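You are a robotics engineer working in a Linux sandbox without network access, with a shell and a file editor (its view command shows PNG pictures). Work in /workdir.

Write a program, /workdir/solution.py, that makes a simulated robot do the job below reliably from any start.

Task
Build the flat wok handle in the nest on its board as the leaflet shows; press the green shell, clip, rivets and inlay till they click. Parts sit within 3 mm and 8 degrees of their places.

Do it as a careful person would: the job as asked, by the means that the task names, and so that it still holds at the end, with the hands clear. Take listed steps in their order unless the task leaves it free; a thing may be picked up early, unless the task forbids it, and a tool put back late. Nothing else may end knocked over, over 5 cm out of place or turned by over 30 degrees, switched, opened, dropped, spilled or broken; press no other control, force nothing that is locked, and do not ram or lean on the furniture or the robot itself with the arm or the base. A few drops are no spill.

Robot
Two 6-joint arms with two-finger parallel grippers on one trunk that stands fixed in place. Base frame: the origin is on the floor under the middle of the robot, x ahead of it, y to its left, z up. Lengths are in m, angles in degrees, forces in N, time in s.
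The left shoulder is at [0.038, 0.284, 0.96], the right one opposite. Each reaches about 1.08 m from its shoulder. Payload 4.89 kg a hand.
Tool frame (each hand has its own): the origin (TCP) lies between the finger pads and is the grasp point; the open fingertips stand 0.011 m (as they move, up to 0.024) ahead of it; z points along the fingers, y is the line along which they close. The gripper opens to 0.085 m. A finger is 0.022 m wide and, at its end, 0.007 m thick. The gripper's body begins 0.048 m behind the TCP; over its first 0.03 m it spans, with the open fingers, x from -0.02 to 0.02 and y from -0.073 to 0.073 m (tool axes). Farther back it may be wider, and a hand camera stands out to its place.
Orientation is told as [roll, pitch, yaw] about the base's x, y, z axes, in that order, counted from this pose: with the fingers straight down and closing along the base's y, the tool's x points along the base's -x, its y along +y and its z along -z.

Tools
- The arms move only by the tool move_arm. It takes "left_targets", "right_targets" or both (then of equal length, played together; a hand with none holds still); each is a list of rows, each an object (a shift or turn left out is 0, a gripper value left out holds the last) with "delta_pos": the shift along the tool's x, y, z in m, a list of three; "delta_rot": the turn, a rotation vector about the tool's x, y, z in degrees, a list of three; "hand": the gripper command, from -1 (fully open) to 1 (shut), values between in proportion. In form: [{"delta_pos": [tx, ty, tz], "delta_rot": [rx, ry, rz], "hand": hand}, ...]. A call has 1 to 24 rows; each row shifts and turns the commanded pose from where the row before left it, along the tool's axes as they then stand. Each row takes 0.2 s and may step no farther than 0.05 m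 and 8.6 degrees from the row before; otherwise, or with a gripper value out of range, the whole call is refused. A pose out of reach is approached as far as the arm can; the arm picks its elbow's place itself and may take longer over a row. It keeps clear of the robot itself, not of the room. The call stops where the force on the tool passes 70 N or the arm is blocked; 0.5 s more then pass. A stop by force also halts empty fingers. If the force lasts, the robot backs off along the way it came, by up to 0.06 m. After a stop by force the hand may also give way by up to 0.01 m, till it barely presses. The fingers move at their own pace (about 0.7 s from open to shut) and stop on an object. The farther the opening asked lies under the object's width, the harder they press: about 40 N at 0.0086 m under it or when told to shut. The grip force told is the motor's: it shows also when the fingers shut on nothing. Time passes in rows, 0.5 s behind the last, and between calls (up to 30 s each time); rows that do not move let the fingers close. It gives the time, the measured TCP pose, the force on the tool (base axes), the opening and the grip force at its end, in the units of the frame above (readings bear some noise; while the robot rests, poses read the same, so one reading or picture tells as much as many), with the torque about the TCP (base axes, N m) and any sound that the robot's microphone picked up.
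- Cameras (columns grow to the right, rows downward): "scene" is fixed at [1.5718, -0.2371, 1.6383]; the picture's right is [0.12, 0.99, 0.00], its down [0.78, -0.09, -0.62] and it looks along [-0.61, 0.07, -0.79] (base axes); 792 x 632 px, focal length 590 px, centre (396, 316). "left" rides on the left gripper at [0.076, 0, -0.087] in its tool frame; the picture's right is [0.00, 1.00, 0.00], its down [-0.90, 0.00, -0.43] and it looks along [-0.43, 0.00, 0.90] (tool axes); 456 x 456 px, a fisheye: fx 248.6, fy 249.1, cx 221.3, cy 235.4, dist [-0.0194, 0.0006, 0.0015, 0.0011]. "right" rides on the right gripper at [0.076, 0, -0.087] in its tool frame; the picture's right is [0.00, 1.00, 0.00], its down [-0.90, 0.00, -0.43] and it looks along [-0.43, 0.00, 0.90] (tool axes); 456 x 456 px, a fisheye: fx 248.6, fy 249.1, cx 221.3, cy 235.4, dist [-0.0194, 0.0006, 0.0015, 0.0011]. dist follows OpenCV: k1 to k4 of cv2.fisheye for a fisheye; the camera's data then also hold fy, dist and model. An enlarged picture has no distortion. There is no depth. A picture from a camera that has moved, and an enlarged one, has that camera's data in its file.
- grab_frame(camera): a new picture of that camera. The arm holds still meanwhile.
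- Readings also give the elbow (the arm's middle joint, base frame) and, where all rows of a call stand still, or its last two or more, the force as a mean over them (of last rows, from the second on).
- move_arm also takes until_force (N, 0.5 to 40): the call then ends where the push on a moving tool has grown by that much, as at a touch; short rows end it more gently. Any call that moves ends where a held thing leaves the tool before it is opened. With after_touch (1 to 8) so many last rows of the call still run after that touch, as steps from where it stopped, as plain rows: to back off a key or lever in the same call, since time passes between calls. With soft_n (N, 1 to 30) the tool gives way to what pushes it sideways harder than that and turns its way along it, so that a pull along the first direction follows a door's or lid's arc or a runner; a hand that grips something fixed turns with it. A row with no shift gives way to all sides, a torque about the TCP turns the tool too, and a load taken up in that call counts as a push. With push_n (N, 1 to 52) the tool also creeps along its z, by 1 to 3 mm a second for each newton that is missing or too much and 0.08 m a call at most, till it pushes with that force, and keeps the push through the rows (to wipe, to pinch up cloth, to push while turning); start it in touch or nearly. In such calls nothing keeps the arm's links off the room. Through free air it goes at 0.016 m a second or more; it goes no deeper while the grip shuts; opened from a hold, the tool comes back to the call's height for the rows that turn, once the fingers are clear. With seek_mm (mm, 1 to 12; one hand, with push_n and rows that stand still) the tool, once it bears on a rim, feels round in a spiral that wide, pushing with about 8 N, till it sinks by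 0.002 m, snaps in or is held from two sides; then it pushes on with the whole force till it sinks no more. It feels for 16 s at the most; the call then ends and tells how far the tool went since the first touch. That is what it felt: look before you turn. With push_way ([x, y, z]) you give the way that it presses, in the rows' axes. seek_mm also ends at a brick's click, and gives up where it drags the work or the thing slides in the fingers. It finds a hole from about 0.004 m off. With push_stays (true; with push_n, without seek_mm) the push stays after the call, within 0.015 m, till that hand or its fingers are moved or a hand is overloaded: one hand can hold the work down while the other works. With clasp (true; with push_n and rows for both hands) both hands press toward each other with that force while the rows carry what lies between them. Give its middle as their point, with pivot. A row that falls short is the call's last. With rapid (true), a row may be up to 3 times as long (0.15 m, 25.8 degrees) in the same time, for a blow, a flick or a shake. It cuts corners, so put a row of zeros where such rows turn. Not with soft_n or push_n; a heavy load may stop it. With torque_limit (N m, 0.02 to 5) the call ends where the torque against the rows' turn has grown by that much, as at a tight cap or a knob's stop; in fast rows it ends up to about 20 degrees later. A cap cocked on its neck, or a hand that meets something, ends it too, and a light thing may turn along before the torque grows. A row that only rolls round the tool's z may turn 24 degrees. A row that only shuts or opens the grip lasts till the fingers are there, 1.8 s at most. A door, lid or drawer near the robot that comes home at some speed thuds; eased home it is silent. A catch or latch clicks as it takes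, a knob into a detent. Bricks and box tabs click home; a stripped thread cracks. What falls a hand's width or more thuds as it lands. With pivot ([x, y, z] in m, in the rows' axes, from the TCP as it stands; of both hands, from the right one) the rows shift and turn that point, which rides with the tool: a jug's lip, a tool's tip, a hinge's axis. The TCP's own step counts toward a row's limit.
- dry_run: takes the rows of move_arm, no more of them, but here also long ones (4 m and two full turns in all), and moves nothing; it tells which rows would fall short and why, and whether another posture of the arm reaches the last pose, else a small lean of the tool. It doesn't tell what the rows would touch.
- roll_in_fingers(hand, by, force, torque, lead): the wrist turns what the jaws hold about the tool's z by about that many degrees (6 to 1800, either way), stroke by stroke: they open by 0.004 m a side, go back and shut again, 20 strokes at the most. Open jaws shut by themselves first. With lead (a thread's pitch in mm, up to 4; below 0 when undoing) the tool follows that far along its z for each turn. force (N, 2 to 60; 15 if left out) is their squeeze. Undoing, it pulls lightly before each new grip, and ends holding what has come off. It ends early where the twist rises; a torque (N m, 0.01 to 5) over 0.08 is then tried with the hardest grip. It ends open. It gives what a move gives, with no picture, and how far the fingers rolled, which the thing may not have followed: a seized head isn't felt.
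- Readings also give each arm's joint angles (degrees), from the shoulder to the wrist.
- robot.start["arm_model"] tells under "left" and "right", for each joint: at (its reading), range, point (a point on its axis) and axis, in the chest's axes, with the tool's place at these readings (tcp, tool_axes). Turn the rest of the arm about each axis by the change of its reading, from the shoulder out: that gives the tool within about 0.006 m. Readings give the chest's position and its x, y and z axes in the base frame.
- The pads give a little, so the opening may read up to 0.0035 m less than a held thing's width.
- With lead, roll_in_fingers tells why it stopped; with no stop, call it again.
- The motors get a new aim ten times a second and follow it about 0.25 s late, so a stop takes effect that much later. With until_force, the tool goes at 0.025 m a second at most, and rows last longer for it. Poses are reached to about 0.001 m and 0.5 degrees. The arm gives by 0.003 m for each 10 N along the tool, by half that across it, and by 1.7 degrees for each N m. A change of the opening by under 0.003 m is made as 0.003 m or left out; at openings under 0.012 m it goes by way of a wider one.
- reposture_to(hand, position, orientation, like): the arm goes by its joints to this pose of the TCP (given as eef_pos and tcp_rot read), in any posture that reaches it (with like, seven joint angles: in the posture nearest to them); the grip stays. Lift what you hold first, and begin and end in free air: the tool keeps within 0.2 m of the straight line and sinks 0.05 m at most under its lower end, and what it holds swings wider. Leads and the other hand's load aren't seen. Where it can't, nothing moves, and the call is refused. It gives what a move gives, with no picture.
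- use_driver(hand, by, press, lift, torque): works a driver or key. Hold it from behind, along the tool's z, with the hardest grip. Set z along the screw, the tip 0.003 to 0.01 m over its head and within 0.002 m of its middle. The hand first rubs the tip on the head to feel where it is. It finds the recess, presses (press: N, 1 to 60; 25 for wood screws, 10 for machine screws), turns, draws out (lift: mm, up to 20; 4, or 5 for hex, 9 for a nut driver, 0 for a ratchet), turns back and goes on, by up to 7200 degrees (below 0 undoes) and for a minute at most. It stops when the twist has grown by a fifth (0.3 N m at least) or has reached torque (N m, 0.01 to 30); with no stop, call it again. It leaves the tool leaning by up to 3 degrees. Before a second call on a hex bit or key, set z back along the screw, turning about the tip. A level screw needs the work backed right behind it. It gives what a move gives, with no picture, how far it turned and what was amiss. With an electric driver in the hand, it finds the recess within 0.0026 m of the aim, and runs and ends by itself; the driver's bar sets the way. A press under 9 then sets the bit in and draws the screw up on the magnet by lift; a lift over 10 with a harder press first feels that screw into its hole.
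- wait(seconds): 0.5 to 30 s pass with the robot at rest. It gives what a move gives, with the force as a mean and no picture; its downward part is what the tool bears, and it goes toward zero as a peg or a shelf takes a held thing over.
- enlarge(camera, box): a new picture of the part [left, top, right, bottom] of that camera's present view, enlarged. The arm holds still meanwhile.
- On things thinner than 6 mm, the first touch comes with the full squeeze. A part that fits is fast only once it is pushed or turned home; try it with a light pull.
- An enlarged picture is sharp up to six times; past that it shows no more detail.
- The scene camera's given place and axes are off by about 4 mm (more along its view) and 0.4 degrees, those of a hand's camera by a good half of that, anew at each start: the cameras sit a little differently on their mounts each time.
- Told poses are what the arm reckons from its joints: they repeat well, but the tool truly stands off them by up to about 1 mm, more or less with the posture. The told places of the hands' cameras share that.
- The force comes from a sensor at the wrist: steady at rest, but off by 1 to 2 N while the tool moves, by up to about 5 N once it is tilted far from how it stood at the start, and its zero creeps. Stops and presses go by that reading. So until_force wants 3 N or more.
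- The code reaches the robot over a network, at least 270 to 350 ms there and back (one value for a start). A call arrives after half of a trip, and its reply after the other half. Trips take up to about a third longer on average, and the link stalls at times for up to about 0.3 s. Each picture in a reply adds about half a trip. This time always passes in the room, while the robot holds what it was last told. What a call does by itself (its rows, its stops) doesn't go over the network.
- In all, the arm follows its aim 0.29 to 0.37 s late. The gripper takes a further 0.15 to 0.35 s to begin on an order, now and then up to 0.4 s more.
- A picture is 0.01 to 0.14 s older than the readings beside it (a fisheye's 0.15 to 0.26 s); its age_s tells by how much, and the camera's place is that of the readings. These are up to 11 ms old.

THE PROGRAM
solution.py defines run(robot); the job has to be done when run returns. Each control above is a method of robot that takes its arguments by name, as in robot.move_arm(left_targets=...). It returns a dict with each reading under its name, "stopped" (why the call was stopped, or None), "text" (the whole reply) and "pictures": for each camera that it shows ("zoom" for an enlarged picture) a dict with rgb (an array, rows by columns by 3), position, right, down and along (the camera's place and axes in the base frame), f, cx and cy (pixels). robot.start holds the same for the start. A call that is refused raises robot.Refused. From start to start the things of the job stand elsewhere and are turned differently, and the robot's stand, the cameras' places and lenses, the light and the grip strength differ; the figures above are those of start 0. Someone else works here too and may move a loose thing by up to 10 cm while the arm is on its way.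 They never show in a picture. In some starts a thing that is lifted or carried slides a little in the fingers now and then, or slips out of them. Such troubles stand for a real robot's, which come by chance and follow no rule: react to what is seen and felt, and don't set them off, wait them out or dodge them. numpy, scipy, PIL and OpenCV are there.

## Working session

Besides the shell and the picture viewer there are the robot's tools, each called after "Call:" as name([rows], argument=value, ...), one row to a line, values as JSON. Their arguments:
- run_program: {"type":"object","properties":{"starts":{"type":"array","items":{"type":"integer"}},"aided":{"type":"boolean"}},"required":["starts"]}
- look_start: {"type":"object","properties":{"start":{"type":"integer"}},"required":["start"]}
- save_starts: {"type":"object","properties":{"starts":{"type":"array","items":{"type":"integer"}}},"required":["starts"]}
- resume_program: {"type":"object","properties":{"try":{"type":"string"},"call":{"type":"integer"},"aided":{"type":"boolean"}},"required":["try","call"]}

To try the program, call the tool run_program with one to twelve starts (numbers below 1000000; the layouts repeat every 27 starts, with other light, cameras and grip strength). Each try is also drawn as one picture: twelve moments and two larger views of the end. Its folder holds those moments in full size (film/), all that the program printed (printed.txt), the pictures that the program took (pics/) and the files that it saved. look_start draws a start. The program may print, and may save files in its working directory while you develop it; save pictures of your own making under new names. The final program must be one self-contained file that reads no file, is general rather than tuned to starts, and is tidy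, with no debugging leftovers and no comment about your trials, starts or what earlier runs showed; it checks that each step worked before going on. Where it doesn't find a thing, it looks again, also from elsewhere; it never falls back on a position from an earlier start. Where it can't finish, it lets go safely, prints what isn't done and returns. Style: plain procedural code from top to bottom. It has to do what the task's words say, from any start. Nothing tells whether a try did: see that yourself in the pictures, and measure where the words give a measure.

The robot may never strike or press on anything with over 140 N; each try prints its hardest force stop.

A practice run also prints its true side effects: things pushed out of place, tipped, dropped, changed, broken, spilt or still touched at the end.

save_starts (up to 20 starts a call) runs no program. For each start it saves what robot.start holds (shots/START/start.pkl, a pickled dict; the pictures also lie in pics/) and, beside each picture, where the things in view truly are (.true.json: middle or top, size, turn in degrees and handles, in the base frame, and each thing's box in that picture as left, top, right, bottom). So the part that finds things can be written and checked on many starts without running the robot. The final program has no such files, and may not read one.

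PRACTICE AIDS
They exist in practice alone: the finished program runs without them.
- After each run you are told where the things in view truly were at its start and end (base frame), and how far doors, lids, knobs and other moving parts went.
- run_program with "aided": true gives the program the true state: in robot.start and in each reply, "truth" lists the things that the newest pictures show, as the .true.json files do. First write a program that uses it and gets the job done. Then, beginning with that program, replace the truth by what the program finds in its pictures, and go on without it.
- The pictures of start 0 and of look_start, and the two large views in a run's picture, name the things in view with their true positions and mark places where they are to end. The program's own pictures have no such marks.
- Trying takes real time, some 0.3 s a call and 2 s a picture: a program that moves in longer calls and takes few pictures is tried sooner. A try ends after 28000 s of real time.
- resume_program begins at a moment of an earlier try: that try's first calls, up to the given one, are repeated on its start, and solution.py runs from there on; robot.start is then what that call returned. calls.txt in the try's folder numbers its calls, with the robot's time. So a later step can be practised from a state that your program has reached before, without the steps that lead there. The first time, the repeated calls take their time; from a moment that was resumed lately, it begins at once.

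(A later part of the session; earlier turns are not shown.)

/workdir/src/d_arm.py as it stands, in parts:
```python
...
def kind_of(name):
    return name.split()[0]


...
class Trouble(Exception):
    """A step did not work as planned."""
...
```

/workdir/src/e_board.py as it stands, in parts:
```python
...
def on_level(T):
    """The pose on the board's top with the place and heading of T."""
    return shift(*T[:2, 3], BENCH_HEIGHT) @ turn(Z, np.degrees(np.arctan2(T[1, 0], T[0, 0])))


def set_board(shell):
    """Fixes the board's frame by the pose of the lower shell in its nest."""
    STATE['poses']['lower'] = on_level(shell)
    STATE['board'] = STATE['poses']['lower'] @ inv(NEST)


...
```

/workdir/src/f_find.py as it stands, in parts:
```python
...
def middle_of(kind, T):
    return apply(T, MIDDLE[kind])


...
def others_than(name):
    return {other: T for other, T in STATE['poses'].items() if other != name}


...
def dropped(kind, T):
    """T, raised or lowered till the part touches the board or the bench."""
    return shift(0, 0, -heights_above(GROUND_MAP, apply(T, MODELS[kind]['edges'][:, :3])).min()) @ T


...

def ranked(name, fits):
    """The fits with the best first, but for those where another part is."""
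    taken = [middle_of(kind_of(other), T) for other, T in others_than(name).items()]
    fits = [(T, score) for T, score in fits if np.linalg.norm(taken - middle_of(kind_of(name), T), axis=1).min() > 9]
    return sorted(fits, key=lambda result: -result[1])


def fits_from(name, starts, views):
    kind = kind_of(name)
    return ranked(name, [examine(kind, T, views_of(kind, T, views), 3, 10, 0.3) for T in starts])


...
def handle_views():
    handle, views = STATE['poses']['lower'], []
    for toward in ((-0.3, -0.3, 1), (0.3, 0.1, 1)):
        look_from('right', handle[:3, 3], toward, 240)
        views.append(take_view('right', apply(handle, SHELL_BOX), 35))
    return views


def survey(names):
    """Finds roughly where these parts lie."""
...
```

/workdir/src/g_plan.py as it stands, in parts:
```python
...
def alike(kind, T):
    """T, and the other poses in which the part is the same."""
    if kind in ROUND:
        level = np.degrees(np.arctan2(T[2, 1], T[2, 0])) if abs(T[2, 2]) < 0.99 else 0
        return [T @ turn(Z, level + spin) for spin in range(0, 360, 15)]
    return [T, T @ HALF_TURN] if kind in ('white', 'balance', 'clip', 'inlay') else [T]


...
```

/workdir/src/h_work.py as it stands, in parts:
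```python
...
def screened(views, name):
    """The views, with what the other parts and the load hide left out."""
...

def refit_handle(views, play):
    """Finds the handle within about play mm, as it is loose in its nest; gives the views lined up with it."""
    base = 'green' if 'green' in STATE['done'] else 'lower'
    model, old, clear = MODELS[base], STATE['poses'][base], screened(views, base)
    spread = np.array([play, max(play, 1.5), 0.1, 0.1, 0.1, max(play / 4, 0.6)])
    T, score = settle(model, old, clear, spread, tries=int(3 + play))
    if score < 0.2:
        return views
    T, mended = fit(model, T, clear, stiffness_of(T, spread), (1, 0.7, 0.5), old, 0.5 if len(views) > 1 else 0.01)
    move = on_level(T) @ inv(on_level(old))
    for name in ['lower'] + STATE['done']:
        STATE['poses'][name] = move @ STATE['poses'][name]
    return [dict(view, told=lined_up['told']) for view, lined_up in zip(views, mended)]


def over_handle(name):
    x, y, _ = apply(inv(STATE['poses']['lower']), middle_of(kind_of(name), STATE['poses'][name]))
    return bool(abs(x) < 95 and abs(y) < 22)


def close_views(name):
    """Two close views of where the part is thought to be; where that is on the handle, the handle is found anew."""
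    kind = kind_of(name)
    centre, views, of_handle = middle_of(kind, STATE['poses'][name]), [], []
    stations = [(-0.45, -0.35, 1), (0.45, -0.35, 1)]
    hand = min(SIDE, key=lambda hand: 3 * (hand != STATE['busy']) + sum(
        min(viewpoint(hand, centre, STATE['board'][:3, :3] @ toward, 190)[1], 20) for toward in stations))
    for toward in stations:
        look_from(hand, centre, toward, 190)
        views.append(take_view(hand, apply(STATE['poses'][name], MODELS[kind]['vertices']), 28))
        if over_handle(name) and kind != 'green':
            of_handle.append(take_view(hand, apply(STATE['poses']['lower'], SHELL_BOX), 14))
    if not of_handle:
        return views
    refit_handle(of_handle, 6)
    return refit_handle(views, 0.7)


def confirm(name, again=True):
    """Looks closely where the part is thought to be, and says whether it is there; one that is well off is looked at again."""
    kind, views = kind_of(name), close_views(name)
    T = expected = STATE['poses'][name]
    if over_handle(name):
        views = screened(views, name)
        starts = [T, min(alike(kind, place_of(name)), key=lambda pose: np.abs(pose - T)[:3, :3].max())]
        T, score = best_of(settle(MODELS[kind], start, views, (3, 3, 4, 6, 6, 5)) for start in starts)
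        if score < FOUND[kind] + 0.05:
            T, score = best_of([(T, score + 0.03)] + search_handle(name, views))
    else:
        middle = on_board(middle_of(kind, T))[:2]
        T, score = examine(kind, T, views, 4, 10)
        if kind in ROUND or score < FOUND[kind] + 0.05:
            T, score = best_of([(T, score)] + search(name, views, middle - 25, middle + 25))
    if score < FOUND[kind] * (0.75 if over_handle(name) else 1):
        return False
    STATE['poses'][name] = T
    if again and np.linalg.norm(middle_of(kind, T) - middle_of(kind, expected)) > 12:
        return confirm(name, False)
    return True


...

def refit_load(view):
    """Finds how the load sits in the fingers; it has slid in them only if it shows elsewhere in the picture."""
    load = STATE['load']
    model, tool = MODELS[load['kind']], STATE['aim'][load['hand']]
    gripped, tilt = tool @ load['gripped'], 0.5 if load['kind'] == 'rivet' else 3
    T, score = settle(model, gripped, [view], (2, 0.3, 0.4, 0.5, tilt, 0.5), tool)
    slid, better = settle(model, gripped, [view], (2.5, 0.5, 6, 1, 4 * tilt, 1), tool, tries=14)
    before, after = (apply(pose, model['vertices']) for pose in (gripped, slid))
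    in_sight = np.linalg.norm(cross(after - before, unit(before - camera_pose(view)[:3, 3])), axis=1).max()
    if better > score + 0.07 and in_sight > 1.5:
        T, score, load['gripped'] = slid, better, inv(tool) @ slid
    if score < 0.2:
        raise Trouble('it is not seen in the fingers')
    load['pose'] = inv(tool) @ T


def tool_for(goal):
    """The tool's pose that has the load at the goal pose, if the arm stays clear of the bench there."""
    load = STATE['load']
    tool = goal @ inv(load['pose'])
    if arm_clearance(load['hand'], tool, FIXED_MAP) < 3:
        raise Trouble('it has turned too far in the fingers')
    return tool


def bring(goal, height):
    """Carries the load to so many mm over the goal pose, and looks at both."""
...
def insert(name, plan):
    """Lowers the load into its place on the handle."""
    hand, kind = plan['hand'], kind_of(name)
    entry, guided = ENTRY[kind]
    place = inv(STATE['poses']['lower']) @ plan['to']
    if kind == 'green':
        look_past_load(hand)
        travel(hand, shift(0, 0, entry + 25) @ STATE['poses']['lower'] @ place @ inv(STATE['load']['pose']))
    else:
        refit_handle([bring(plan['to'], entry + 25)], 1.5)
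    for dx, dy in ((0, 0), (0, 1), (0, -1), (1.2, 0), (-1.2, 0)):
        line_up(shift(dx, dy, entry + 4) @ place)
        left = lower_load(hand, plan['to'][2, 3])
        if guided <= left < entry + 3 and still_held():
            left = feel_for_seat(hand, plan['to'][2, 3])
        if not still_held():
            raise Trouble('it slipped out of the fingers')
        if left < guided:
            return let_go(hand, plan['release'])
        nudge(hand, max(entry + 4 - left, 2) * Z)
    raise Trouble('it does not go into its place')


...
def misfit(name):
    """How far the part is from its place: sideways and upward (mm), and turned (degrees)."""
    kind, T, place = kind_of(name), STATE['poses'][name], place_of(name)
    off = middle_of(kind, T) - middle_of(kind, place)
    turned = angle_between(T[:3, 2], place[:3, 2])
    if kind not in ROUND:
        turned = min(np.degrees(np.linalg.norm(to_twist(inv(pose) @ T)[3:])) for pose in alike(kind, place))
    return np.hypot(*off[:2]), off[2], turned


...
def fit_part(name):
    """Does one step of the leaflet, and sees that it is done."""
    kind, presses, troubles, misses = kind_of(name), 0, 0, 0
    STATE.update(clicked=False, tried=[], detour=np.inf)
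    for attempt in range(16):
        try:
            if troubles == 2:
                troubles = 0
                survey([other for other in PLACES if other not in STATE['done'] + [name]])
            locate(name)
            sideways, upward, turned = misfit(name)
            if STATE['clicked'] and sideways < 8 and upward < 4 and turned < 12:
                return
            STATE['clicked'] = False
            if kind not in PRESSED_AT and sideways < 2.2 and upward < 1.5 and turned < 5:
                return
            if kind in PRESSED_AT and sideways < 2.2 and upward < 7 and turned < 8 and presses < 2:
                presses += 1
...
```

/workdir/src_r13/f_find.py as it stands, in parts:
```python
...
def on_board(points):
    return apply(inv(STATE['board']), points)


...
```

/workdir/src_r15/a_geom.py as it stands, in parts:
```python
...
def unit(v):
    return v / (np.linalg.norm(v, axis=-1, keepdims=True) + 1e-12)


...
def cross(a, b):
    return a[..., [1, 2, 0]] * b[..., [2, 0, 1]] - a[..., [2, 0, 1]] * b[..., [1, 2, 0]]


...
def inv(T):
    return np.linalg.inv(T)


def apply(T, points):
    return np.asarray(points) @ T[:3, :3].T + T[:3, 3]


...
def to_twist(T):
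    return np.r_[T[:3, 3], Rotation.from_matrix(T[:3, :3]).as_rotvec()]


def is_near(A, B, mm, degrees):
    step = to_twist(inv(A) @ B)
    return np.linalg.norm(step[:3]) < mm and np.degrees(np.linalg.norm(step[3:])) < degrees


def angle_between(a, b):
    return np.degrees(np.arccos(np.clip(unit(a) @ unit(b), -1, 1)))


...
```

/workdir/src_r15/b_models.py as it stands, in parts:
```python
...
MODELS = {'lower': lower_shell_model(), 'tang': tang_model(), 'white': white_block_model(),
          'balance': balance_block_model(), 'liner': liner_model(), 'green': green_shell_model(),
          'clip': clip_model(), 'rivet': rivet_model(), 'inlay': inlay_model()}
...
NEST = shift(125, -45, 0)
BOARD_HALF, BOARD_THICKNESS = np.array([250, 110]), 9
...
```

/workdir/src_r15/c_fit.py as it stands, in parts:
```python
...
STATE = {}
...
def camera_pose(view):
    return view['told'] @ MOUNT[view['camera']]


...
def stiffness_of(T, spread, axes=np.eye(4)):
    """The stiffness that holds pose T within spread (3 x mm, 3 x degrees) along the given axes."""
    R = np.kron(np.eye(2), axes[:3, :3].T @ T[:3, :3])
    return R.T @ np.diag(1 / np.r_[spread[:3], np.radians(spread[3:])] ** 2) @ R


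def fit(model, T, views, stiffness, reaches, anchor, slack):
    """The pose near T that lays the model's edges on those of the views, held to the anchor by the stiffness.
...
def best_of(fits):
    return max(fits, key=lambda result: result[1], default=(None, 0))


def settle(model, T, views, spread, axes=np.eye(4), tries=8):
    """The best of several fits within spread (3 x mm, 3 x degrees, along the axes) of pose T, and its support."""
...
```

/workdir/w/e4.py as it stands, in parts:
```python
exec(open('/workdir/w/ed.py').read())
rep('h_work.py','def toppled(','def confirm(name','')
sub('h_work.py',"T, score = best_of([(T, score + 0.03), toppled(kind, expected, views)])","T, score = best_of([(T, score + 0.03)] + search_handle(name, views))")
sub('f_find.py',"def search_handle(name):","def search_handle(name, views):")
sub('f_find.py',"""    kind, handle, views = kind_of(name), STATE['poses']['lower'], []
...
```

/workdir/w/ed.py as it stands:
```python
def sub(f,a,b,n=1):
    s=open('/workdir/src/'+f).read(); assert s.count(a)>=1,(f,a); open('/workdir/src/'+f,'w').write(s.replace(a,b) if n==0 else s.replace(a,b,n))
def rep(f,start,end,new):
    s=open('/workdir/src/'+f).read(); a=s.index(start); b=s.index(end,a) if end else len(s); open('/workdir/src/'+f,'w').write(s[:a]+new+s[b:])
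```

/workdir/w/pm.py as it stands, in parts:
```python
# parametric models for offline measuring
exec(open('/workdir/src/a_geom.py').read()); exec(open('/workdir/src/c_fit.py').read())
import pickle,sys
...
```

```bash
cd /workdir; sed -n 73,140p src/b_models.py; cat src/d_arm.py
```

```text
NEST = shift(125, -45, 0)
BOARD_HALF, BOARD_THICKNESS = np.array([250, 110]), 9
GROUND = [box(-250, 250, -110, 110, -9, 0), box(-520, 800, -146, 800, -60, -9), box(-214, -136, -78, -62, 0, 9),
          lathe(-90, -70, [(8.3, 0), (8.3, 10)]), lathe(-40, -70, [(8.3, 0), (8.3, 10)])]
CLUTTER = [np.array([[x, y, z] for x in (297, 800) for y, z in ((-95, -9), (18, 275), (58, 275), (85, -9))]),
           lathe(-143, 327, [(90, -9), (163, 60), (163, 85)]), box(100, 300, 185, 500, -9, 70),
           box(270, 800, 140, 500, -9, 160), box(-700, -300, 230, 500, -9, 150), box(-700, 800, 460, 800, -9, 450)]


# ---------------------------------------------------------------- the arms: reach and clearance

SIDE = {'left': -1, 'right': 1}
UPPER_ARM, FOREARM, WRIST_OFFSET, WRIST_LINK, HAND_LENGTH = 425, 392, 133, 100, 242
DOWN = np.diag([-1.0, 1, -1, 1])
FULLY_OPEN = 85.2
TIP_SKIN = 1.4  # how much longer a fingertip looks than it feels


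def solve_arm(hand, T):
    """The arm's posture at the tool poses T: its angles, a cost (infinite out of reach) and the middles of its links."""
    s, x, z = SIDE[hand], T[..., :3, 0], T[..., :3, 2]
    shoulder = STATE['shoulder'][hand]
    wrist = T[..., :3, 3] - HAND_LENGTH * z - shoulder
    radius = np.maximum(np.hypot(wrist[..., 0], wrist[..., 1]), 2 * WRIST_OFFSET)
    heading = np.arctan2(wrist[..., 1], wrist[..., 0]) - s * np.arcsin(WRIST_OFFSET / radius)
    ahead = np.stack([np.cos(heading), np.sin(heading), 0 * heading], -1)
    across = np.cross(Z, ahead)
    link = unit(np.cross(z, across))
    end = wrist - WRIST_LINK * link
    out, up = dot(end, ahead), end[..., 2]
    stretch = np.hypot(out, up)
    elbow = np.arccos(np.clip((stretch ** 2 - UPPER_ARM ** 2 - FOREARM ** 2) / (2 * UPPER_ARM * FOREARM), -1, 1))
    lift = np.arctan2(out, up) - np.arctan2(FOREARM * np.sin(elbow), UPPER_ARM + FOREARM * np.cos(elbow))
    pitch = np.arctan2(-link[..., 2], dot(link, ahead))
    bend = np.arcsin(np.clip(dot(z, across), -1, 1))
    roll = np.arctan2(dot(np.cross(x, link), z), -dot(link, x))
    angles = np.degrees(np.stack([heading, pitch, bend, roll], -1))
    size, fold = np.abs(angles), np.degrees(lift + elbow - pitch)
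    fine = (stretch < 808) & (stretch > 300) & (size[..., 2] < 66) & (size[..., 3] < 170) & (fold > 20) & (fold < 262)
    cost = (np.maximum(stretch - 765, 0) / 35) ** 2 + (np.maximum(size[..., 2] - 40, 0) / 25) ** 2
    cost = cost + (np.maximum(size[..., 3] - 140, 0) / 35) ** 2
    corner = end - s * WRIST_OFFSET * across
    knee = UPPER_ARM * (np.sin(lift)[..., None] * ahead + np.cos(lift)[..., None] * Z)
    links = [wrist, (wrist + end) / 2, end, (end + corner) / 2] + [corner + k * (knee - corner) for k in (-.1, 0, .15, .3, .5)]
    return {'angles': angles, 'cost': np.where(fine, cost, np.inf), 'links': np.stack(links, -2) + shoulder}


def tool_axes(heading, pitch, bend, roll):
    return turn(Z, heading) @ turn(Y, pitch) @ turn(X, bend) @ DOWN @ turn(Z, roll)


def tip_ahead(opening):
    """How far the fingertips stand ahead of the TCP."""
    return np.sqrt(57.15 ** 2 - (opening / 2 - 4.9) ** 2) - 33.2


def finger_solids(opening):
    h, tip = opening / 2, tip_ahead(opening)
    return [v * [1, s, 1] for s in (1, -1)
            for v in (box(-11, 11, h, h + 6.5, tip - 36, tip), box(-7.5, 7.5, h + 6.5, h + 13, tip - 44, tip - 5))]


def pad_model(opening):
    h, tip = opening / 2 + 0.2, tip_ahead(opening) + TIP_SKIN
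    pad = np.array([[x, y, z] for z, x in rounded(tip - 37.4, tip, 10.95, 0, 4.7, 3) for y in (h, h + 6.7)])
    seam = np.array([[10.95, h + 1.55, tip - 37.2], [10.95, h + 1.55, tip - 3]])
    links = [box(-7.5, 7.5, h + 6.7, h + 13, tip - 45, tip - 6.5), box(-8, 8, h + 3, h + 16, tip - 70, tip - 38)]
    sides = np.array([[1, 1, 1], [1, -1, 1]])
    return make_model('neutral', [(pad * s, 0) for s in sides], [(seam * s, X) for s in sides], 1.5,
                      [link * s for link in links for s in sides])


def palm_solids(opening):
    h, tip = opening / 2, tip_ahead(opening) + TIP_SKIN
    outline = [(15, h, tip - 38), (15, h + 12, tip - 35), (15, h + 33, tip - 42), (19.5, 64 + h / 4, -60),
               (19.5, 64 + h / 4, -92), (19.5, 0, -92)]
    linkage = np.array([[s * x, y, z] for x, y, z in outline for s in (1, -1)])
    return [linkage, linkage * [1, -1, 1], box(-15, 15, -25, 25, -100, -48)]


def surface_points(vertices, spacing):
    """Points spread over the surface of a convex solid."""
    points = []
    for a, b, c in vertices[ConvexHull(vertices).simplices]:
        n = int(np.ceil(max(np.linalg.norm([b - a, c - a, c - b], axis=1)) / spacing))
        i, j = np.triu_indices(n + 1)
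        points.append(a + np.outer(i, b - a) / n + np.outer(n - j, c - a) / n)
    points = np.vstack([vertices] + points)
    first = np.unique(np.round(points / (0.8 * spacing)), axis=0, return_index=True)[1]
    return np.vstack([vertices, points[first]])


WRIST_POINTS = np.vstack([surface_points(v, 14) for v in (
    lathe(0, 0, [(39, -100), (41, -290)]), box(-58, -30, -16, 16, -120, -82), box(39, 99, -17, 17, -125, -83))])
BALL = 58 * unit(np.array([[x, y, z] for x in (-1, 0, 1) for y in (-1, 0, 1) for z in (-1, 0, 1) if x or y or z]))
HAND_POINTS = {}


def hand_points(opening):
    """Points on the fingers, and on the rest of the hand, in the tool's frame."""
    key = round(opening)
    if key not in HAND_POINTS:
        HAND_POINTS[key] = (np.vstack([surface_points(v, 2.5) for v in finger_solids(key)]),
                            np.vstack([surface_points(v, 8) for v in palm_solids(key)] + [WRIST_POINTS]))
    return HAND_POINTS[key]


MAP_CORNER, MAP_SIZE = np.array([-700, -400]), np.array([1400, 1000])


def raise_map(heights, vertices):
    planes = planes_of(vertices)
    x0, y0 = np.clip(np.floor(vertices[:, :2].min(0) - MAP_CORNER), 0, MAP_SIZE).astype(int)
    x1, y1 = np.clip(np.ceil(vertices[:, :2].max(0) - MAP_CORNER) + 1, 0, MAP_SIZE).astype(int)
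    x, y = np.arange(x0, x1)[:, None] + MAP_CORNER[0], np.arange(y0, y1) + MAP_CORNER[1]
    top, bottom = np.full((x1 - x0, y1 - y0), 1e4), np.full((x1 - x0, y1 - y0), -1e4)
    for a, b, c, d in planes:
        level = -(a * x + b * y + d) / (c if abs(c) > 1e-6 else 1e-6)
        top, bottom = (np.minimum(top, level), bottom) if c > -1e-6 else (top, np.maximum(bottom, level))
    np.maximum(heights[x0:x1, y0:y1], np.where(top >= bottom, top, -1e4), out=heights[x0:x1, y0:y1], casting='unsafe')


def height_map(solids, under=None):
    heights = np.full(MAP_SIZE, -500, np.float32) if under is None else under.copy()
    for vertices in solids:
        raise_map(heights, vertices)
    return heights


GROUND_MAP = height_map(GROUND)
FIXED_MAP = height_map(CLUTTER, GROUND_MAP)


def solids_at(kind, T):
    return [apply(T, v) for v in MODELS[kind]['solids']]


def survey_map(poses):
    """Heights over the board with the parts at these poses: as they are, and widened by 1, 3 and 8 mm."""
    to_board = inv(STATE['board'])
    exact = height_map([v for name, T in poses.items() for v in solids_at(kind_of(name), to_board @ T)], FIXED_MAP)
    near, roomy, wide = (cv2.dilate(exact, cv2.getStructuringElement(cv2.MORPH_ELLIPSE, (n, n))) for n in (3, 7, 17))
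    return {'exact': exact, 'near': near, 'roomy': roomy, 'wide': wide}


def kind_of(name):
    return name.split()[0]


def on_board(points):
    return apply(inv(STATE['board']), points)


def map_at(table, points):
    """What a map of the bench holds at points of the base frame."""
    cell = np.clip(np.round(on_board(points)[..., :2] - MAP_CORNER).astype(int), 0, MAP_SIZE - 1)
    return table[cell[..., 0], cell[..., 1]]


def heights_above(heights, points):
    return points[..., 2] - BENCH_HEIGHT - map_at(heights, points)


def arm_clearance(hand, T, heights):
    return heights_above(heights, solve_arm(hand, T)['links'][:, None] + BALL).min() - 15


def clearance(hand, T, heights):
    """The least height of the hand, its load and the arm over a height map."""
    if STATE['board'] is None:
        return T[2, 3] - HIGH_ABOVE_BENCH
    points, load = list(hand_points(STATE['opening'][hand])), STATE['load']
    if load is not None and load['hand'] == hand:
        points.append(apply(load['pose'], MODELS[load['kind']]['edges'][:, :3]))
    return min(heights_above(heights, apply(T, np.vstack(points))).min(), arm_clearance(hand, T, heights))


# ---------------------------------------------------------------- moving

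BENCH_HEIGHT, HIGH_ABOVE_BENCH = 759, 960


class Trouble(Exception):
    """A step did not work as planned."""


class Missing(Trouble):
    """A part is nowhere to be seen."""


def begin(robot):
    start = robot.start
    chest = frame(*start['chest axes'], 1000 * np.array(start['chest position']))
    STATE.update(robot=robot, reading=start, board=None, load=None, poses={}, done=[], clicked=False, busy=None)
    STATE['shoulder'] = {hand: apply(chest, 1000 * np.array(start['arm_model'][hand]['point'][0])) for hand in SIDE}
    STATE['aim'] = {hand: tool_pose(hand) for hand in SIDE}
    STATE['opening'] = {hand: FULLY_OPEN for hand in SIDE}
    MOUNT.update({camera: np.eye(4) for camera in MOUNT})
    WOOD.clear()


def tool_pose(hand):
    T = shift(*1000 * np.array(STATE['reading'][hand + '_eef_pos']))
    T[:3, :3] = Rotation.from_euler('xyz', STATE['reading'][hand + '_tcp_rot'], degrees=True).as_matrix()
    return T @ DOWN


def jaw_gap(hand):
    return 1000 * STATE['reading'][hand + '_width']


def wrist_force(hand):
    return np.array(STATE['reading'][hand + '_wrist_force'])


def listen(reply):
    sounds = reply['text'].partition('heard:')[2]
    STATE['clicked'] |= 'snap' in sounds or 'click' in sounds


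def send(hand, rows, **options):
    reply = STATE['robot'].move_arm(**{hand + '_targets': rows}, **options)
    STATE['reading'] = reply
    listen(reply)
    if STATE['load'] is not None and 'left the tool' in (reply['stopped'] or ''):
        STATE['load']['lost'] = True
    return reply


def follow(hand, poses, step=40, **options):
    """Moves the tool through the poses in rows of at most step mm; says whether it went all the way."""
    rows, here = [], STATE['aim'][hand]
    for goal in poses:
        move = to_twist(inv(here) @ goal)
        count = int(max(1, np.ceil(np.linalg.norm(move[:3]) / step), np.ceil(np.degrees(np.linalg.norm(move[3:])) / 8.4)))
        part = from_twist(move / count)
        for _ in range(count):
            rows.append({'delta_pos': (part[:3, 3] / 1000).tolist(), 'delta_rot': np.degrees(move[3:] / count).tolist()})
            part[:3, 3] = part[:3, :3].T @ part[:3, 3]
        here = goal
    for first in range(0, len(rows), 24):
        if send(hand, rows[first:first + 24], **options)['stopped']:
            break
    arrived = not STATE['reading']['stopped'] and is_near(tool_pose(hand), here, 8, 4)
    STATE['aim'][hand] = here if arrived else tool_pose(hand)
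    return arrived


def set_opening(hand, opening):
    if abs(opening - STATE['opening'][hand]) > 0.5:
        send(hand, [{'hand': float(np.clip(1 - 2 * opening / FULLY_OPEN, -1, 1))}])
        STATE['opening'][hand] = opening


def upper_hull(values):
    """The lowest arch over a row of values."""
    n = len(values)
    corners = [0]
    while corners[-1] < n - 1:
        i = corners[-1]
        corners.append(i + 1 + int(np.argmax((values[i + 1:] - values[i]) / np.arange(1, n - i))))
    return np.interp(np.arange(n), corners, values[corners])


def plan_path(hand, start, goal, heights, pull, haste):
    """Poses from start to goal that arch over what is in the way, or None if some are out of reach.

    The path is drawn toward the shoulder by pull mm; with haste above 0 the tool turns early, below 0 late.
    """
    a, b = solve_arm(hand, start)['angles'], solve_arm(hand, goal)['angles']
    swing = Rotation.from_matrix(np.array([tool_axes(*(a + t * (b - a)))[:3, :3] for t in np.linspace(0, 1, 9)]))
    degrees = np.degrees((swing[:-1].inv() * swing[1:]).magnitude().sum()) * (1 + abs(haste))
    step = 45 if STATE['load'] is None else 30
    count = int(max(2, np.ceil((np.linalg.norm(goal[:3, 3] - start[:3, 3]) + 2 * pull) / step), np.ceil(degrees / 7.8)))
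    path = []
    for t in np.linspace(0, 1, 3 * count + 1):
        T = tool_axes(*(a + (t + haste * t * (1 - t)) * (b - a)))
        T[:3, 3] = start[:3, 3] + t * (goal[:3, 3] - start[:3, 3])
        T[:3, 3] += pull * np.sin(np.pi * t) * unit((STATE['shoulder'][hand] - T[:3, 3]) * [1, 1, 0])
        path.append(T)
    path = np.array(path)
    path[:, 2, 3] = upper_hull(path[:, 2, 3] + [max(0, 12 - clearance(hand, T, heights)) for T in path])
    path = path[::3]
    path = path[int(path[0, 2, 3] < start[2, 3] + 1):count + int(path[-1, 2, 3] > goal[2, 3] + 1)]
    return [*path, goal] if np.isfinite(solve_arm(hand, path)['cost']).all() else None


def travel(hand, goal):
    """Takes the hand to a pose in free air, with the other hand out of the way."""
    if STATE['busy'] not in (None, hand):
        park(STATE['busy'])
    STATE['busy'] = hand
    maps = {} if STATE['board'] is None else survey_map(STATE['poses'])
    for margin, pull, haste in product(('wide', 'roomy'), (0, 30, 70, 130, 200), (0, 1, -1)):
        path = plan_path(hand, STATE['aim'][hand], goal, maps.get(margin), pull, haste)
        if path is not None:
            break
    else:
        raise Trouble('there is no free way for the %s hand' % hand)
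    if not follow(hand, path, 49):
        slipped = STATE['load'] is not None and STATE['load']['lost']
        raise Trouble('it slipped out of the fingers' if slipped else 'the %s hand was stopped on its way' % hand)


def park(hand):
    STATE['busy'] = hand
    travel(hand, shift(420, -480 * SIDE[hand], 1090) @ DOWN)
    STATE['busy'] = None


# ---------------------------------------------------------------- taking pictures

CAMERA = frame(Y, [-0.9023, 0, -0.4311], [-0.4311, 0, 0.9023], [76, 0, -87])
VIEW_AXES = np.array([turn(Z, azimuth) @ turn(Y, lean) @ turn(Z, yaw - azimuth) @ DOWN for yaw in range(0, 360, 15)
                      for lean in (0, 15, 30, 45) for azimuth in range(0, 360, 30 if lean else 360)])


def take_view(hand, points, margin=0):
    """An enlarged picture from the hand's camera that holds these points and margin mm round them."""
    lens = STATE['robot'].start['pictures'][hand]
    points = (np.reshape(points, (-1, 1, 3)) + margin / 58 * BALL).reshape(-1, 3)
    q = apply(inv(tool_pose(hand) @ CAMERA @ MOUNT[hand]), points)
    angle = np.arctan2(np.hypot(q[:, 0], q[:, 1]), q[:, 2])
    angle *= 1 + sum(k * angle ** (2 * i + 2) for i, k in enumerate(lens['dist']))
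    pixels = unit(q[:, :2]) * angle[:, None] * [lens['f'], lens['fy']] + [lens['cx'], lens['cy']]
    size = np.array(lens['rgb'].shape[1::-1])
    low, high = np.clip(pixels.min(0), 40, size - 40), np.clip(pixels.max(0), 40, size - 40)
    half = np.maximum((high - low) / 2, 36)
    corners = np.r_[(low + high) / 2 - half, (low + high) / 2 + half]
    reply = STATE['robot'].enlarge(camera=hand, box=corners.tolist())
    listen(reply)
    view = make_view(reply['pictures']['zoom'], hand)
    tool = STATE['aim'][hand] = view['told'] @ inv(CAMERA)
    gap = jaw_gap(hand)
    solids = [v + TIP_SKIN * Z for v in finger_solids(gap)] + palm_solids(gap)
    view['screens'] = [planes_of(apply(tool, v)) - [0, 0, 0, 0.8] for v in solids]
    return view


def viewpoint(hand, target, toward, distance, facing=None, rays=(-5, 8, 20)):
    """The handiest tool pose whose camera sees the target from about that way and distance, and its cost."""
    aims = unit(np.array([[-np.tan(np.radians(b)), side, 1] for b in rays for side in (-0.3, 0, 0.3)]))
    T = np.repeat(VIEW_AXES, len(aims), axis=0)
    aims = np.tile(aims, (len(VIEW_AXES), 1))
    T[:, :3, 3] = target - np.einsum('nij,nj->ni', T[:, :3, :3], CAMERA[:3, 3] + distance * aims)
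    arm = solve_arm(hand, T)
    ray = np.einsum('nij,nj->ni', T[:, :3, :3], aims)
    cost = arm['cost'] + (angle_between(-ray, toward) / 8) ** 2 + (angle_between(T[:, :3, 2], -Z) / 45) ** 2
    cost += 2 * aims[:, 1] ** 2
    if facing is None:
        cost += np.abs(arm['angles'] - solve_arm(hand, STATE['aim'][hand])['angles']).max(1) / 50
        cost += (arm['angles'][:, 3] / 150) ** 2
    else:
        cost += (angle_between(T[:, :3, 1] * [1, 1, 0], np.cross(Z, facing)) / 20) ** 2
    heights = survey_map(STATE['poses'])['wide']
    for i in np.argsort(cost)[:400]:
        if np.isfinite(cost[i]) and clearance(hand, T[i], heights) > 15:
            return T[i], cost[i]
    return None, np.inf


def look_from(hand, target, toward, distance, **options):
    """Brings the camera to where it sees the target from about that way (board's axes), farther off if need be."""
    toward = STATE['board'][:3, :3] @ toward
    best, least = None, np.inf
    for farther in (1, 1.4, 2):
        T, cost = viewpoint(hand, target, toward, distance * farther, **options)
        if cost + 4 * (farther - 1) < least:
            best, least = T, cost + 4 * (farther - 1)
        if least < 5:
            break
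    if best is None:
        raise Trouble('the %s camera finds no place to look from' % hand)
    travel(hand, best)
```

```bash
cd /workdir; cat src/g_plan.py
```

```text
# ---------------------------------------------------------------- choosing a grasp

# Where each kind can be gripped: middle and half size of the block between the pads, the closing axis and a cost.
GRIPS = {'tang': [((-35.5, 0, 18), (1.03, 20, 9), 0, 0), ((0, 0, 1.4), (28, 11, 1.4), 1, 4)],
         'white': [((0, 0, 0), (21, 11.5, 5.85), 1, 0), ((0, 0, 0), (24, 8.5, 5.85), 0, 2), ((0, 0, 0), (24, 11.5, 5.85), 2, 3)],
         'balance': [((0, 0, 0), (20, 13.5, 5.5), 1, 0), ((0, 0, 0), (22, 11.5, 5.5), 0, 2), ((0, 0, 0), (20, 11.5, 7), 2, 3)],
         'liner': [((0, 0, 0), (0, 7.65, 8.6), 1, 0), ((0, 0, 0), (6, 6, 9.6), 2, 3)],
         'green': [((x, 0, 7.2), (20, 18, 7.2), 1, abs(x) / 12) for x in (0, -35, 35, -60)]
         + [((0, 0, 7.2), (20, 18, 7.8), 2, 5)],
         'clip': [((0, 0, 0), (5, 20.4, 10.9), 1, 0), ((0, 0, 10), (5, 18, 0.9), 0, 4), ((0, 0, 10), (5, 10, 0.9), 2, 4)],
         'rivet': [((0, 0, 2.9), (0, 6, 2.9), 1, 0), ((0, 0, -3.2), (0, 3.35, 3.2), 1, 4), ((0, 0, -0.7), (2, 2, 7.35), 2, 5)],
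         'inlay': [((0, 0, 0), (30, 12, 3), 1, 0), ((0, 0, 0), (35, 11, 3), 0, 3), ((0, 0, 0), (30, 11, 3), 2, 3)]}
# Room for each finger beside the part, and what it costs to make do with it when picking up and when letting go.
ROOMS = np.array([7, 4.5, 3.2, 2.2])
PICK_COSTS, RELEASE_COSTS = np.array([0, 1, 2.5, 5]), np.array([0, 0, 0.3, 1])


def depth_in_pad(x, z):
    """How far points lie inside a pad's outline, with z counted from its tip."""
    return np.minimum(11 - np.abs(x), -z)


def stances_of(kind):
    """The ways to set the pads on a part: for each grip and lean, the tool's poses in the part's frame and their costs."""
    model, stances = MODELS[kind], []
    places = np.mgrid[-15:15.1:1 if kind == 'rivet' else 1.5, -6:13.1:1].reshape(2, -1).T
    for middle, half, axis, cost in GRIPS[kind]:
        closing, width = np.eye(3)[axis], 2 * half[axis]
        ahead = -X if axis == 2 else -Z
        face = np.unique(np.mgrid[-1:1:15j, -1:1:15j, -1:1:15j].reshape(3, -1).T * half * (1 - closing), axis=0)
        bulges = model['edges'][::2, :3] - middle
        bulges = bulges[np.abs(bulges[:, axis]) > half[axis] + 0.5]
        full = 11 / max(half @ np.abs(np.cross(closing, ahead)), 11)
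        for lean in np.arange(0, 360, {'rivet': 5, 'clip': 7.5, 'green': 7.5}.get(kind, 15)):
            axes = shift(*middle) @ turn(closing, lean) @ frame(np.cross(closing, ahead), closing, ahead, np.zeros(3))
            on_face, on_bulges = ((points @ axes[:3, [0, 2]]).T[:, None] - places.T[..., None] for points in (face, bulges))
            held = np.clip(depth_in_pad(*on_face) / 2.6, 0, 1)
            good = (held.mean(1) > 0.15 * full) & (held.max(1) > 0.99) & (depth_in_pad(*on_bulges).max(1, initial=-9) < -1)
            if good.any():
                held, (slide, depth) = held[good], places[good].T
                tools = np.repeat(axes[None], len(held), axis=0)
                tools[:, :3, 3] = apply(axes, np.c_[slide, 0 * slide, depth - tip_ahead(width)])
                lever = held @ (face @ axes[:3, 0]) / held.sum(1)
                costs = cost + 5 * np.maximum(1 - held.mean(1) / full, 0) ** 2 + (lever / 6) ** 2 + (slide / 12) ** 2
                stances.append({'tools': tools, 'costs': costs, 'width': width, 'across': axis == 1 and cost == 0})
    return stances


def finger_outlines(width):
    """Points round both fingers as they open from that width, in slices, and the room beside the part that each needs."""
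    pad = [(x, z) for x in (-11, 11) for z in np.arange(-35, 0, 4)] + [(x, 0) for x in np.linspace(-11, 11, 9)]
    link = [(x, z) for x in (-7.5, 7.5) for z in np.arange(-41, -4, 4)] + [(x, -5) for x in (-4, 0, 4)]
    offsets = np.r_[0, 3.2, 6.5, 6.5 + ROOMS[::-1]]
    slices = []
    for offset in offsets:
        tip = tip_ahead(width + 2 * max(offset - 6.5, 0))
        slices.append([(x, s * (width / 2 + offset + out), tip + z) for outline, out in ((pad, 0), (link, 6.5))
                       for x, z in outline for s in (1, -1)])
    return np.array(slices)


def finger_costs(tools, outlines, maps, room_costs):
    """For tool poses that differ in place only: what the fingers' nearness to other things costs, and their room."""
    tools = inv(STATE['board']) @ tools
    points = np.float32(outlines @ tools[0, :3, :3].T) + np.float32(tools[:, None, None, :3, 3] - [*MAP_CORNER - 0.5, 0])
    cells = np.int32(points[..., 0]) * MAP_SIZE[1] + np.int32(points[..., 1])
    near, roomy = (np.minimum.accumulate((points[..., 2] - maps[key].take(cells, mode='clip')).min(2), axis=1)[:, :2:-1]
                   for key in ('near', 'roomy'))
    costs = np.where(near > 0.6, room_costs + (np.maximum(2.6 - near, 0) / 1.4) ** 2 + 1.5 * (roomy < 0.5), np.inf)
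    return costs.min(1), ROOMS[costs.argmin(1)]


def reach_costs(tools, steepest):
    """What it costs each hand to take each of the tool poses, as it is and turned half round."""
    lean, skew = angle_between(tools[:, :3, 2], -Z), np.degrees(np.arcsin(np.clip(np.abs(tools[:, 2, 1]), 0, 1)))
    both = np.array([tools, tools @ HALF_TURN])
    sight = 90 - angle_between(both[..., :3, :3] @ CAMERA[:3, 3], Z)
    own = (lean / 35) ** 2 + (skew / 20) ** 2 + (np.maximum(40 - sight, 0) / 12) ** 2
    own = np.where((lean < steepest) & (skew < 42) & (sight > 12), own, np.inf)
    return np.array([solve_arm(hand, both)['cost'] + own for hand in SIDE])


def body_cost(hand, T, opening, maps):
    """What the nearness of the palm, the wrist and the arm to other things costs, also on the way in and out."""
    reach = solve_arm(hand, np.array([T, shift(0, 0, 45) @ T]))['cost'].max()
    if not np.isfinite(reach) or heights_above(maps['roomy'], apply(T, hand_points(opening)[1])).min() < 2:
        return np.inf
    palm, arm = heights_above(maps['wide'], apply(T, hand_points(opening)[1])).min(), arm_clearance(hand, T, maps['wide'])
    return np.inf if palm < -12 or arm < 0 else (max(6 - palm, 0) / 8) ** 2 + (max(35 - arm, 0) / 16) ** 2


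def alike(kind, T):
    """T, and the other poses in which the part is the same."""
    if kind in ROUND:
        level = np.degrees(np.arctan2(T[2, 1], T[2, 0])) if abs(T[2, 2]) < 0.99 else 0
        return [T @ turn(Z, level + spin) for spin in range(0, 360, 15)]
    return [T, T @ HALF_TURN] if kind in ('white', 'balance', 'clip', 'inlay') else [T]


def choose_grasp(name, goals, short, aside, worth):
    """The cheapest way to take the part to one of the goal poses, letting go up to short mm above it.

    None if there is no way that costs less than worth. With aside, the fingers come down so many mm off the part's middle, and push it clear as they close.
    """
    kind, pose = kind_of(name), STATE['poses'][name]
    ways_in = list(product(alike(kind, pose)[:12] if kind in ROUND else [pose], {aside, -aside}))
    spins, starts = np.array([(T, T @ shift(0, off, 0)) for T, off in ways_in]).swapaxes(0, 1)
    goals = np.array(goals)
    around, with_part = survey_map(others_than(name)), survey_map(STATE['poses'])
    hands, raised = list(SIDE), shift(0, 0, short) @ goals
    switch = np.array([0.7 * (hand != STATE['busy']) + 0.7 * (hand == 'left') for hand in hands])[:, None, None]
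    options = []
    for stance in [stance for stance in STANCES[kind] if stance['across'] or not aside]:
        usual = stance['tools'][np.argmin(stance['costs'])]
        picks, places = reach_costs(starts @ usual, 70) + switch, reach_costs(raised @ usual, 93)
        options.append(((picks.min(2) + places.min(2)).min() + stance['costs'].min(), stance, picks, places))
    best = {'cost': worth}
    for bound, stance, picks, places in sorted(options, key=lambda option: option[0]):
        if bound >= best['cost']:
            break
        tools, width = stance['tools'], stance['width']
        outlines, tables = finger_outlines(width), []
        for poses, reach, room_costs in ((starts, picks, PICK_COSTS), (raised, places, RELEASE_COSTS)):
            least = reach.min((0, 1))
            tried = [i for i in np.argsort(least)[:14] if least[i] < least.min() + best['cost'] - bound]
            tables.append({i: finger_costs(poses[i] @ tools, outlines, around, room_costs) for i in tried})
        ways = []
        for (i, (at_pick, pick_rooms)), (j, (at_place, place_rooms)) in product(tables[0].items(), tables[1].items()):
            costs = stance['costs'] + at_pick + at_place
            k = np.argmin(costs)
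            ways += [(costs[k] + picks[h, f, i] + places[h, f, j], h, f, i, j, k, pick_rooms[k], place_rooms[k])
                     for h, f in np.ndindex(2, 2)]
        for cost, h, f, i, j, k, pick_room, place_room in sorted(ways)[:25]:
            if cost >= best['cost']:
                break
            grip, opening, release = tools[k] @ turn(Z, 180 * f), width + 2 * pick_room, width + 2 * place_room
            cost += body_cost(hands[h], starts[i] @ grip, opening, with_part) + body_cost(hands[h], raised[j] @ grip, release, around)
            cost += 4 * sum(is_near(starts[i] @ grip, tool, 15, 20) for tool in STATE['tried'])
            if cost < best['cost']:
                best = {'cost': cost, 'hand': hands[h], 'grip': grip, 'to': goals[j], 'from': spins[i],
                        'aside': inv(spins[i]) @ starts[i],
                        'width': width, 'opening': opening, 'release': release}
    return best if 'hand' in best else None


STANCES = {kind: stances_of(kind) for kind in GRIPS}
```

```bash
cd /workdir; cat runs/01[678]*/log.txt | grep -a "  handle" | grep -av whole | grep -ao "handle [0-9.]*" | awk '{print int($2*20)/20}' | sort -n | uniq -c; echo whole; cat runs/01[678]*/log.txt | grep -a "whole" | grep -ao "handle [0-9.]*" | awk '{print int($2*20)/20}' | sort -n | uniq -c; grep -a "no longer\|not found" runs/01[5-8]*/log.txt | cut -c1-140
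```

```text
      4 0
      2 0.3
      6 0.35
     42 0.4
    102 0.45
    161 0.5
    159 0.55
    134 0.6
     58 0.65
     22 0.7
     24 0.75
     20 0.8
     18 0.85
      4 0.9
whole
      2 0
      2 0.05
      5 0.3
      7 0.35
     44 0.4
    166 0.45
     85 0.5
     22 0.55
      5 0.6
runs/015_start74/log.txt:[ 570 0 0 v0] !! The second rivet: it is no longer where it was seen.
runs/015_start74/log.txt:[ 590 0 0 v0] !! The second rivet: it is no longer where it was seen.
runs/015_start79/log.txt:[ 108 0 0 v0] !! The bracket tang: it is no longer where it was seen.
runs/016_start93/log.txt:[ 291 0 0 v0] !! The green upper shell: it is no longer where it was seen.
runs/016_start95/log.txt:[ 146 0 0 v0] !! The white heat block: it is no longer where it was seen.
runs/017_start107/log.txt:[ 761 0 0 v0] !! The second rivet: it was not found.
runs/017_start107/log.txt:[ 823 0 0 v0] !! The second rivet: it was not found.
runs/017_start107/log.txt:[ 897 0 0 v0] !! The second rivet: it was not found.
runs/017_start107/log.txt:[ 959 0 0 v0] !! The second rivet: it was not found.
runs/017_start107/log.txt:[1032 0 0 v0] !! The second rivet: it was not found.
runs/017_start107/log.txt:[1092 0 0 v0] !! The second rivet: it was not found.
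runs/017_start107/log.txt:[1165 0 0 v0] !! The second rivet: it was not found.
runs/017_start118/log.txt:[ 148 0 0 v0] !! The white heat block: it is no longer where it was seen.
runs/017_start118/log.txt:[ 665 0 0 v0] !! The first rivet: it was not found.
runs/017_start118/log.txt:[ 742 0 0 v0] !! The first rivet: it was not found.
runs/017_start118/log.txt:[ 829 0 0 v0] !! The first rivet: it was not found.
runs/017_start118/log.txt:[ 924 0 0 v0] !! The first rivet: it was not found.
runs/017_start118/log.txt:[1022 0 0 v0] !! The first rivet: it was not found.
runs/017_start118/log.txt:[1080 0 0 v0] !! The first rivet: it was not found.
runs/017_start118/log.txt:[1167 0 0 v0] !! The first rivet: it was not found.
runs/018_start222/log.txt:[ 683 0 0 v0] !! The second rivet: it is no longer where it was seen.
```

```bash
cd /workdir; cp -r src src_r18; python - <<'E'
exec(open('w/ed.py').read())
rep('h_work.py','def refit_handle(','def over_handle(','''def move_handle(move):
    """Notes that the handle has moved; if farther than its nest lets it, the board has slid with all that is on it."""
    poses, built = STATE['poses'], ['lower'] + STATE['done']
    for name in built:
        poses[name] = move @ poses[name]
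    if not is_near(poses['lower'], STATE['board'] @ NEST, 3, 2):
        slide = poses['lower'] @ inv(STATE['board'] @ NEST)
        for name in poses.keys() - built:
            if (np.abs(on_board(middle_of(kind_of(name), poses[name]))[:2]) < BOARD_HALF).all():
                poses[name] = slide @ poses[name]
        set_board(poses['lower'])


def refit_handle(views, play):
    """Finds the handle within about play mm; gives the views lined up with it, or None if they don't show it there."""
    base = 'green' if 'green' in STATE['done'] else 'lower'
    model, old, clear = MODELS[base], STATE['poses'][base], screened(views, base)
    spread = np.array([play, max(play, 1.5), 0.1, 0.1, 0.1, max(play / 4, 0.6)])
    T, score = settle(model, old, clear, spread, tries=int(3 + play))
    if score < (0.2 if play < 10 else 0.3):
        return None
    T, mended = fit(model, T, clear, stiffness_of(T, spread), (1, 0.7, 0.5), old, 0.5 if len(views) > 1 else 0.01)
    move_handle(on_level(T) @ inv(on_level(old)))
    return [dict(view, told=lined_up['told']) for view, lined_up in zip(views, mended)]


''')
sub('h_work.py','''    refit_handle(of_handle, 6)
    return refit_handle(views, 0.7)
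''','''    if refit_handle(of_handle, 6) is None:
        refit_handle(handle_views(), 30)
    return refit_handle(views, 0.7) or views
''')
sub('h_work.py','''        T, score = best_of(settle(MODELS[kind], start, views, (3, 3, 4, 6, 6, 5)) for start in starts)
''','''        T, score = best_of(ranked(name, [settle(MODELS[kind], pose, views, (3, 3, 4, 6, 6, 5)) for pose in starts]))
''')
sub('h_work.py','''    else:
        refit_handle([bring(plan['to'], entry + 25)], 1.5)
''','''    elif refit_handle([bring(plan['to'], entry + 25)], 1.5) is None:
        raise Trouble('the handle is not where it was')
''')
sub('h_work.py','''                troubles = 0
                survey(''','''                troubles = 0
                refit_handle(handle_views(), 30)
                survey(''')
rep('h_work.py','def refit_load(','def tool_for(','''def refit_load(view):
    """Finds how the load sits in the fingers; it has slid in them only if it clearly shows elsewhere in the picture.

    The pads let a part slide far more readily than turn, so a turn needs the more support the larger it is.
    """
    load = STATE['load']
    model, tool = MODELS[load['kind']], STATE['aim'][load['hand']]
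    gripped, tilt = tool @ load['gripped'], 0.5 if load['kind'] == 'rivet' else 3
    T, score = settle(model, gripped, [view], (2, 0.3, 0.4, 0.5, tilt, 0.5), tool)
    slides = [settle(model, gripped, [view], (2.5, 0.5, 6, 1, k * tilt, 1), tool, tries) for k, tries in ((0.5, 5), (4, 12))]
    slid, better = best_of((pose, seen - 0.015 * max(turn_between(gripped, pose) - 1.5, 0)) for pose, seen in slides)
    before, after = (apply(pose, model['vertices']) for pose in (gripped, slid))
    in_sight = np.linalg.norm(cross(after - before, unit(before - camera_pose(view)[:3, 3])), axis=1).max()
    if better > score + 0.07 and in_sight > 1.5:
        T, score, load['gripped'] = slid, better, inv(tool) @ slid
    if score < 0.2:
        raise Trouble('it is not seen in the fingers')
    load['pose'] = inv(tool) @ T


''')
rep('a_geom.py','def is_near(','def angle_between(','''def turn_between(A, B):
    return np.degrees(np.linalg.norm(to_twist(inv(A) @ B)[3:]))


def is_near(A, B, mm, degrees):
    return np.linalg.norm((A - B)[:3, 3]) < mm and turn_between(A, B) < degrees


''')
sub('h_work.py',"min(np.degrees(np.linalg.norm(to_twist(inv(pose) @ T)[3:])) for pose in alike(kind, place))","min(turn_between(pose, T) for pose in alike(kind, place))")
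sub('h_work.py',"key=lambda pose: np.abs(pose - T)[:3, :3].max())]","key=lambda pose: turn_between(pose, T))]")
rep('f_find.py','def ranked(','def fits_from(','''def ranked(name, fits):
    """The fits with the best first, but for those that are sunk in the board or lie on another part of that colour."""
    kind = kind_of(name)
    taken = [middle_of(kind_of(other), T) for other, T in others_than(name).items()
             if MODELS[kind_of(other)]['colour'] == MODELS[kind]['colour']]
    fits = [(T, score) for T, score in fits if dropped(kind, T)[2, 3] < T[2, 3] + SUNK
            and all(np.linalg.norm(middle - middle_of(kind, T)) > 9 for middle in taken)]
    return sorted(fits, key=lambda result: -result[1])


''')
E
grep -n "ranked(" src/*.py | cut -c1-170
```

```text
src/f_find.py:154:def ranked(name, fits):
src/f_find.py:166:    return ranked(name, [examine(kind, T, views_of(kind, T, views), 3, 10, 0.3) for T in starts])
src/f_find.py:182:    return ranked(name, fits)
src/f_find.py:197:    fits = [settle(model, T, views, (3, 3, 4, 14, 14, 10)) for T, _ in ranked(name, guesses)[:10]]
src/f_find.py:198:    return ranked(name, [(T, score) for T, score in fits if heights_above(heights, apply(T, points)).min() > -4])
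src/h_work.py:99:        T, score = best_of(ranked(name, [settle(MODELS[kind], pose, views, (3, 3, 4, 6, 6, 5)) for pose in starts]))
```

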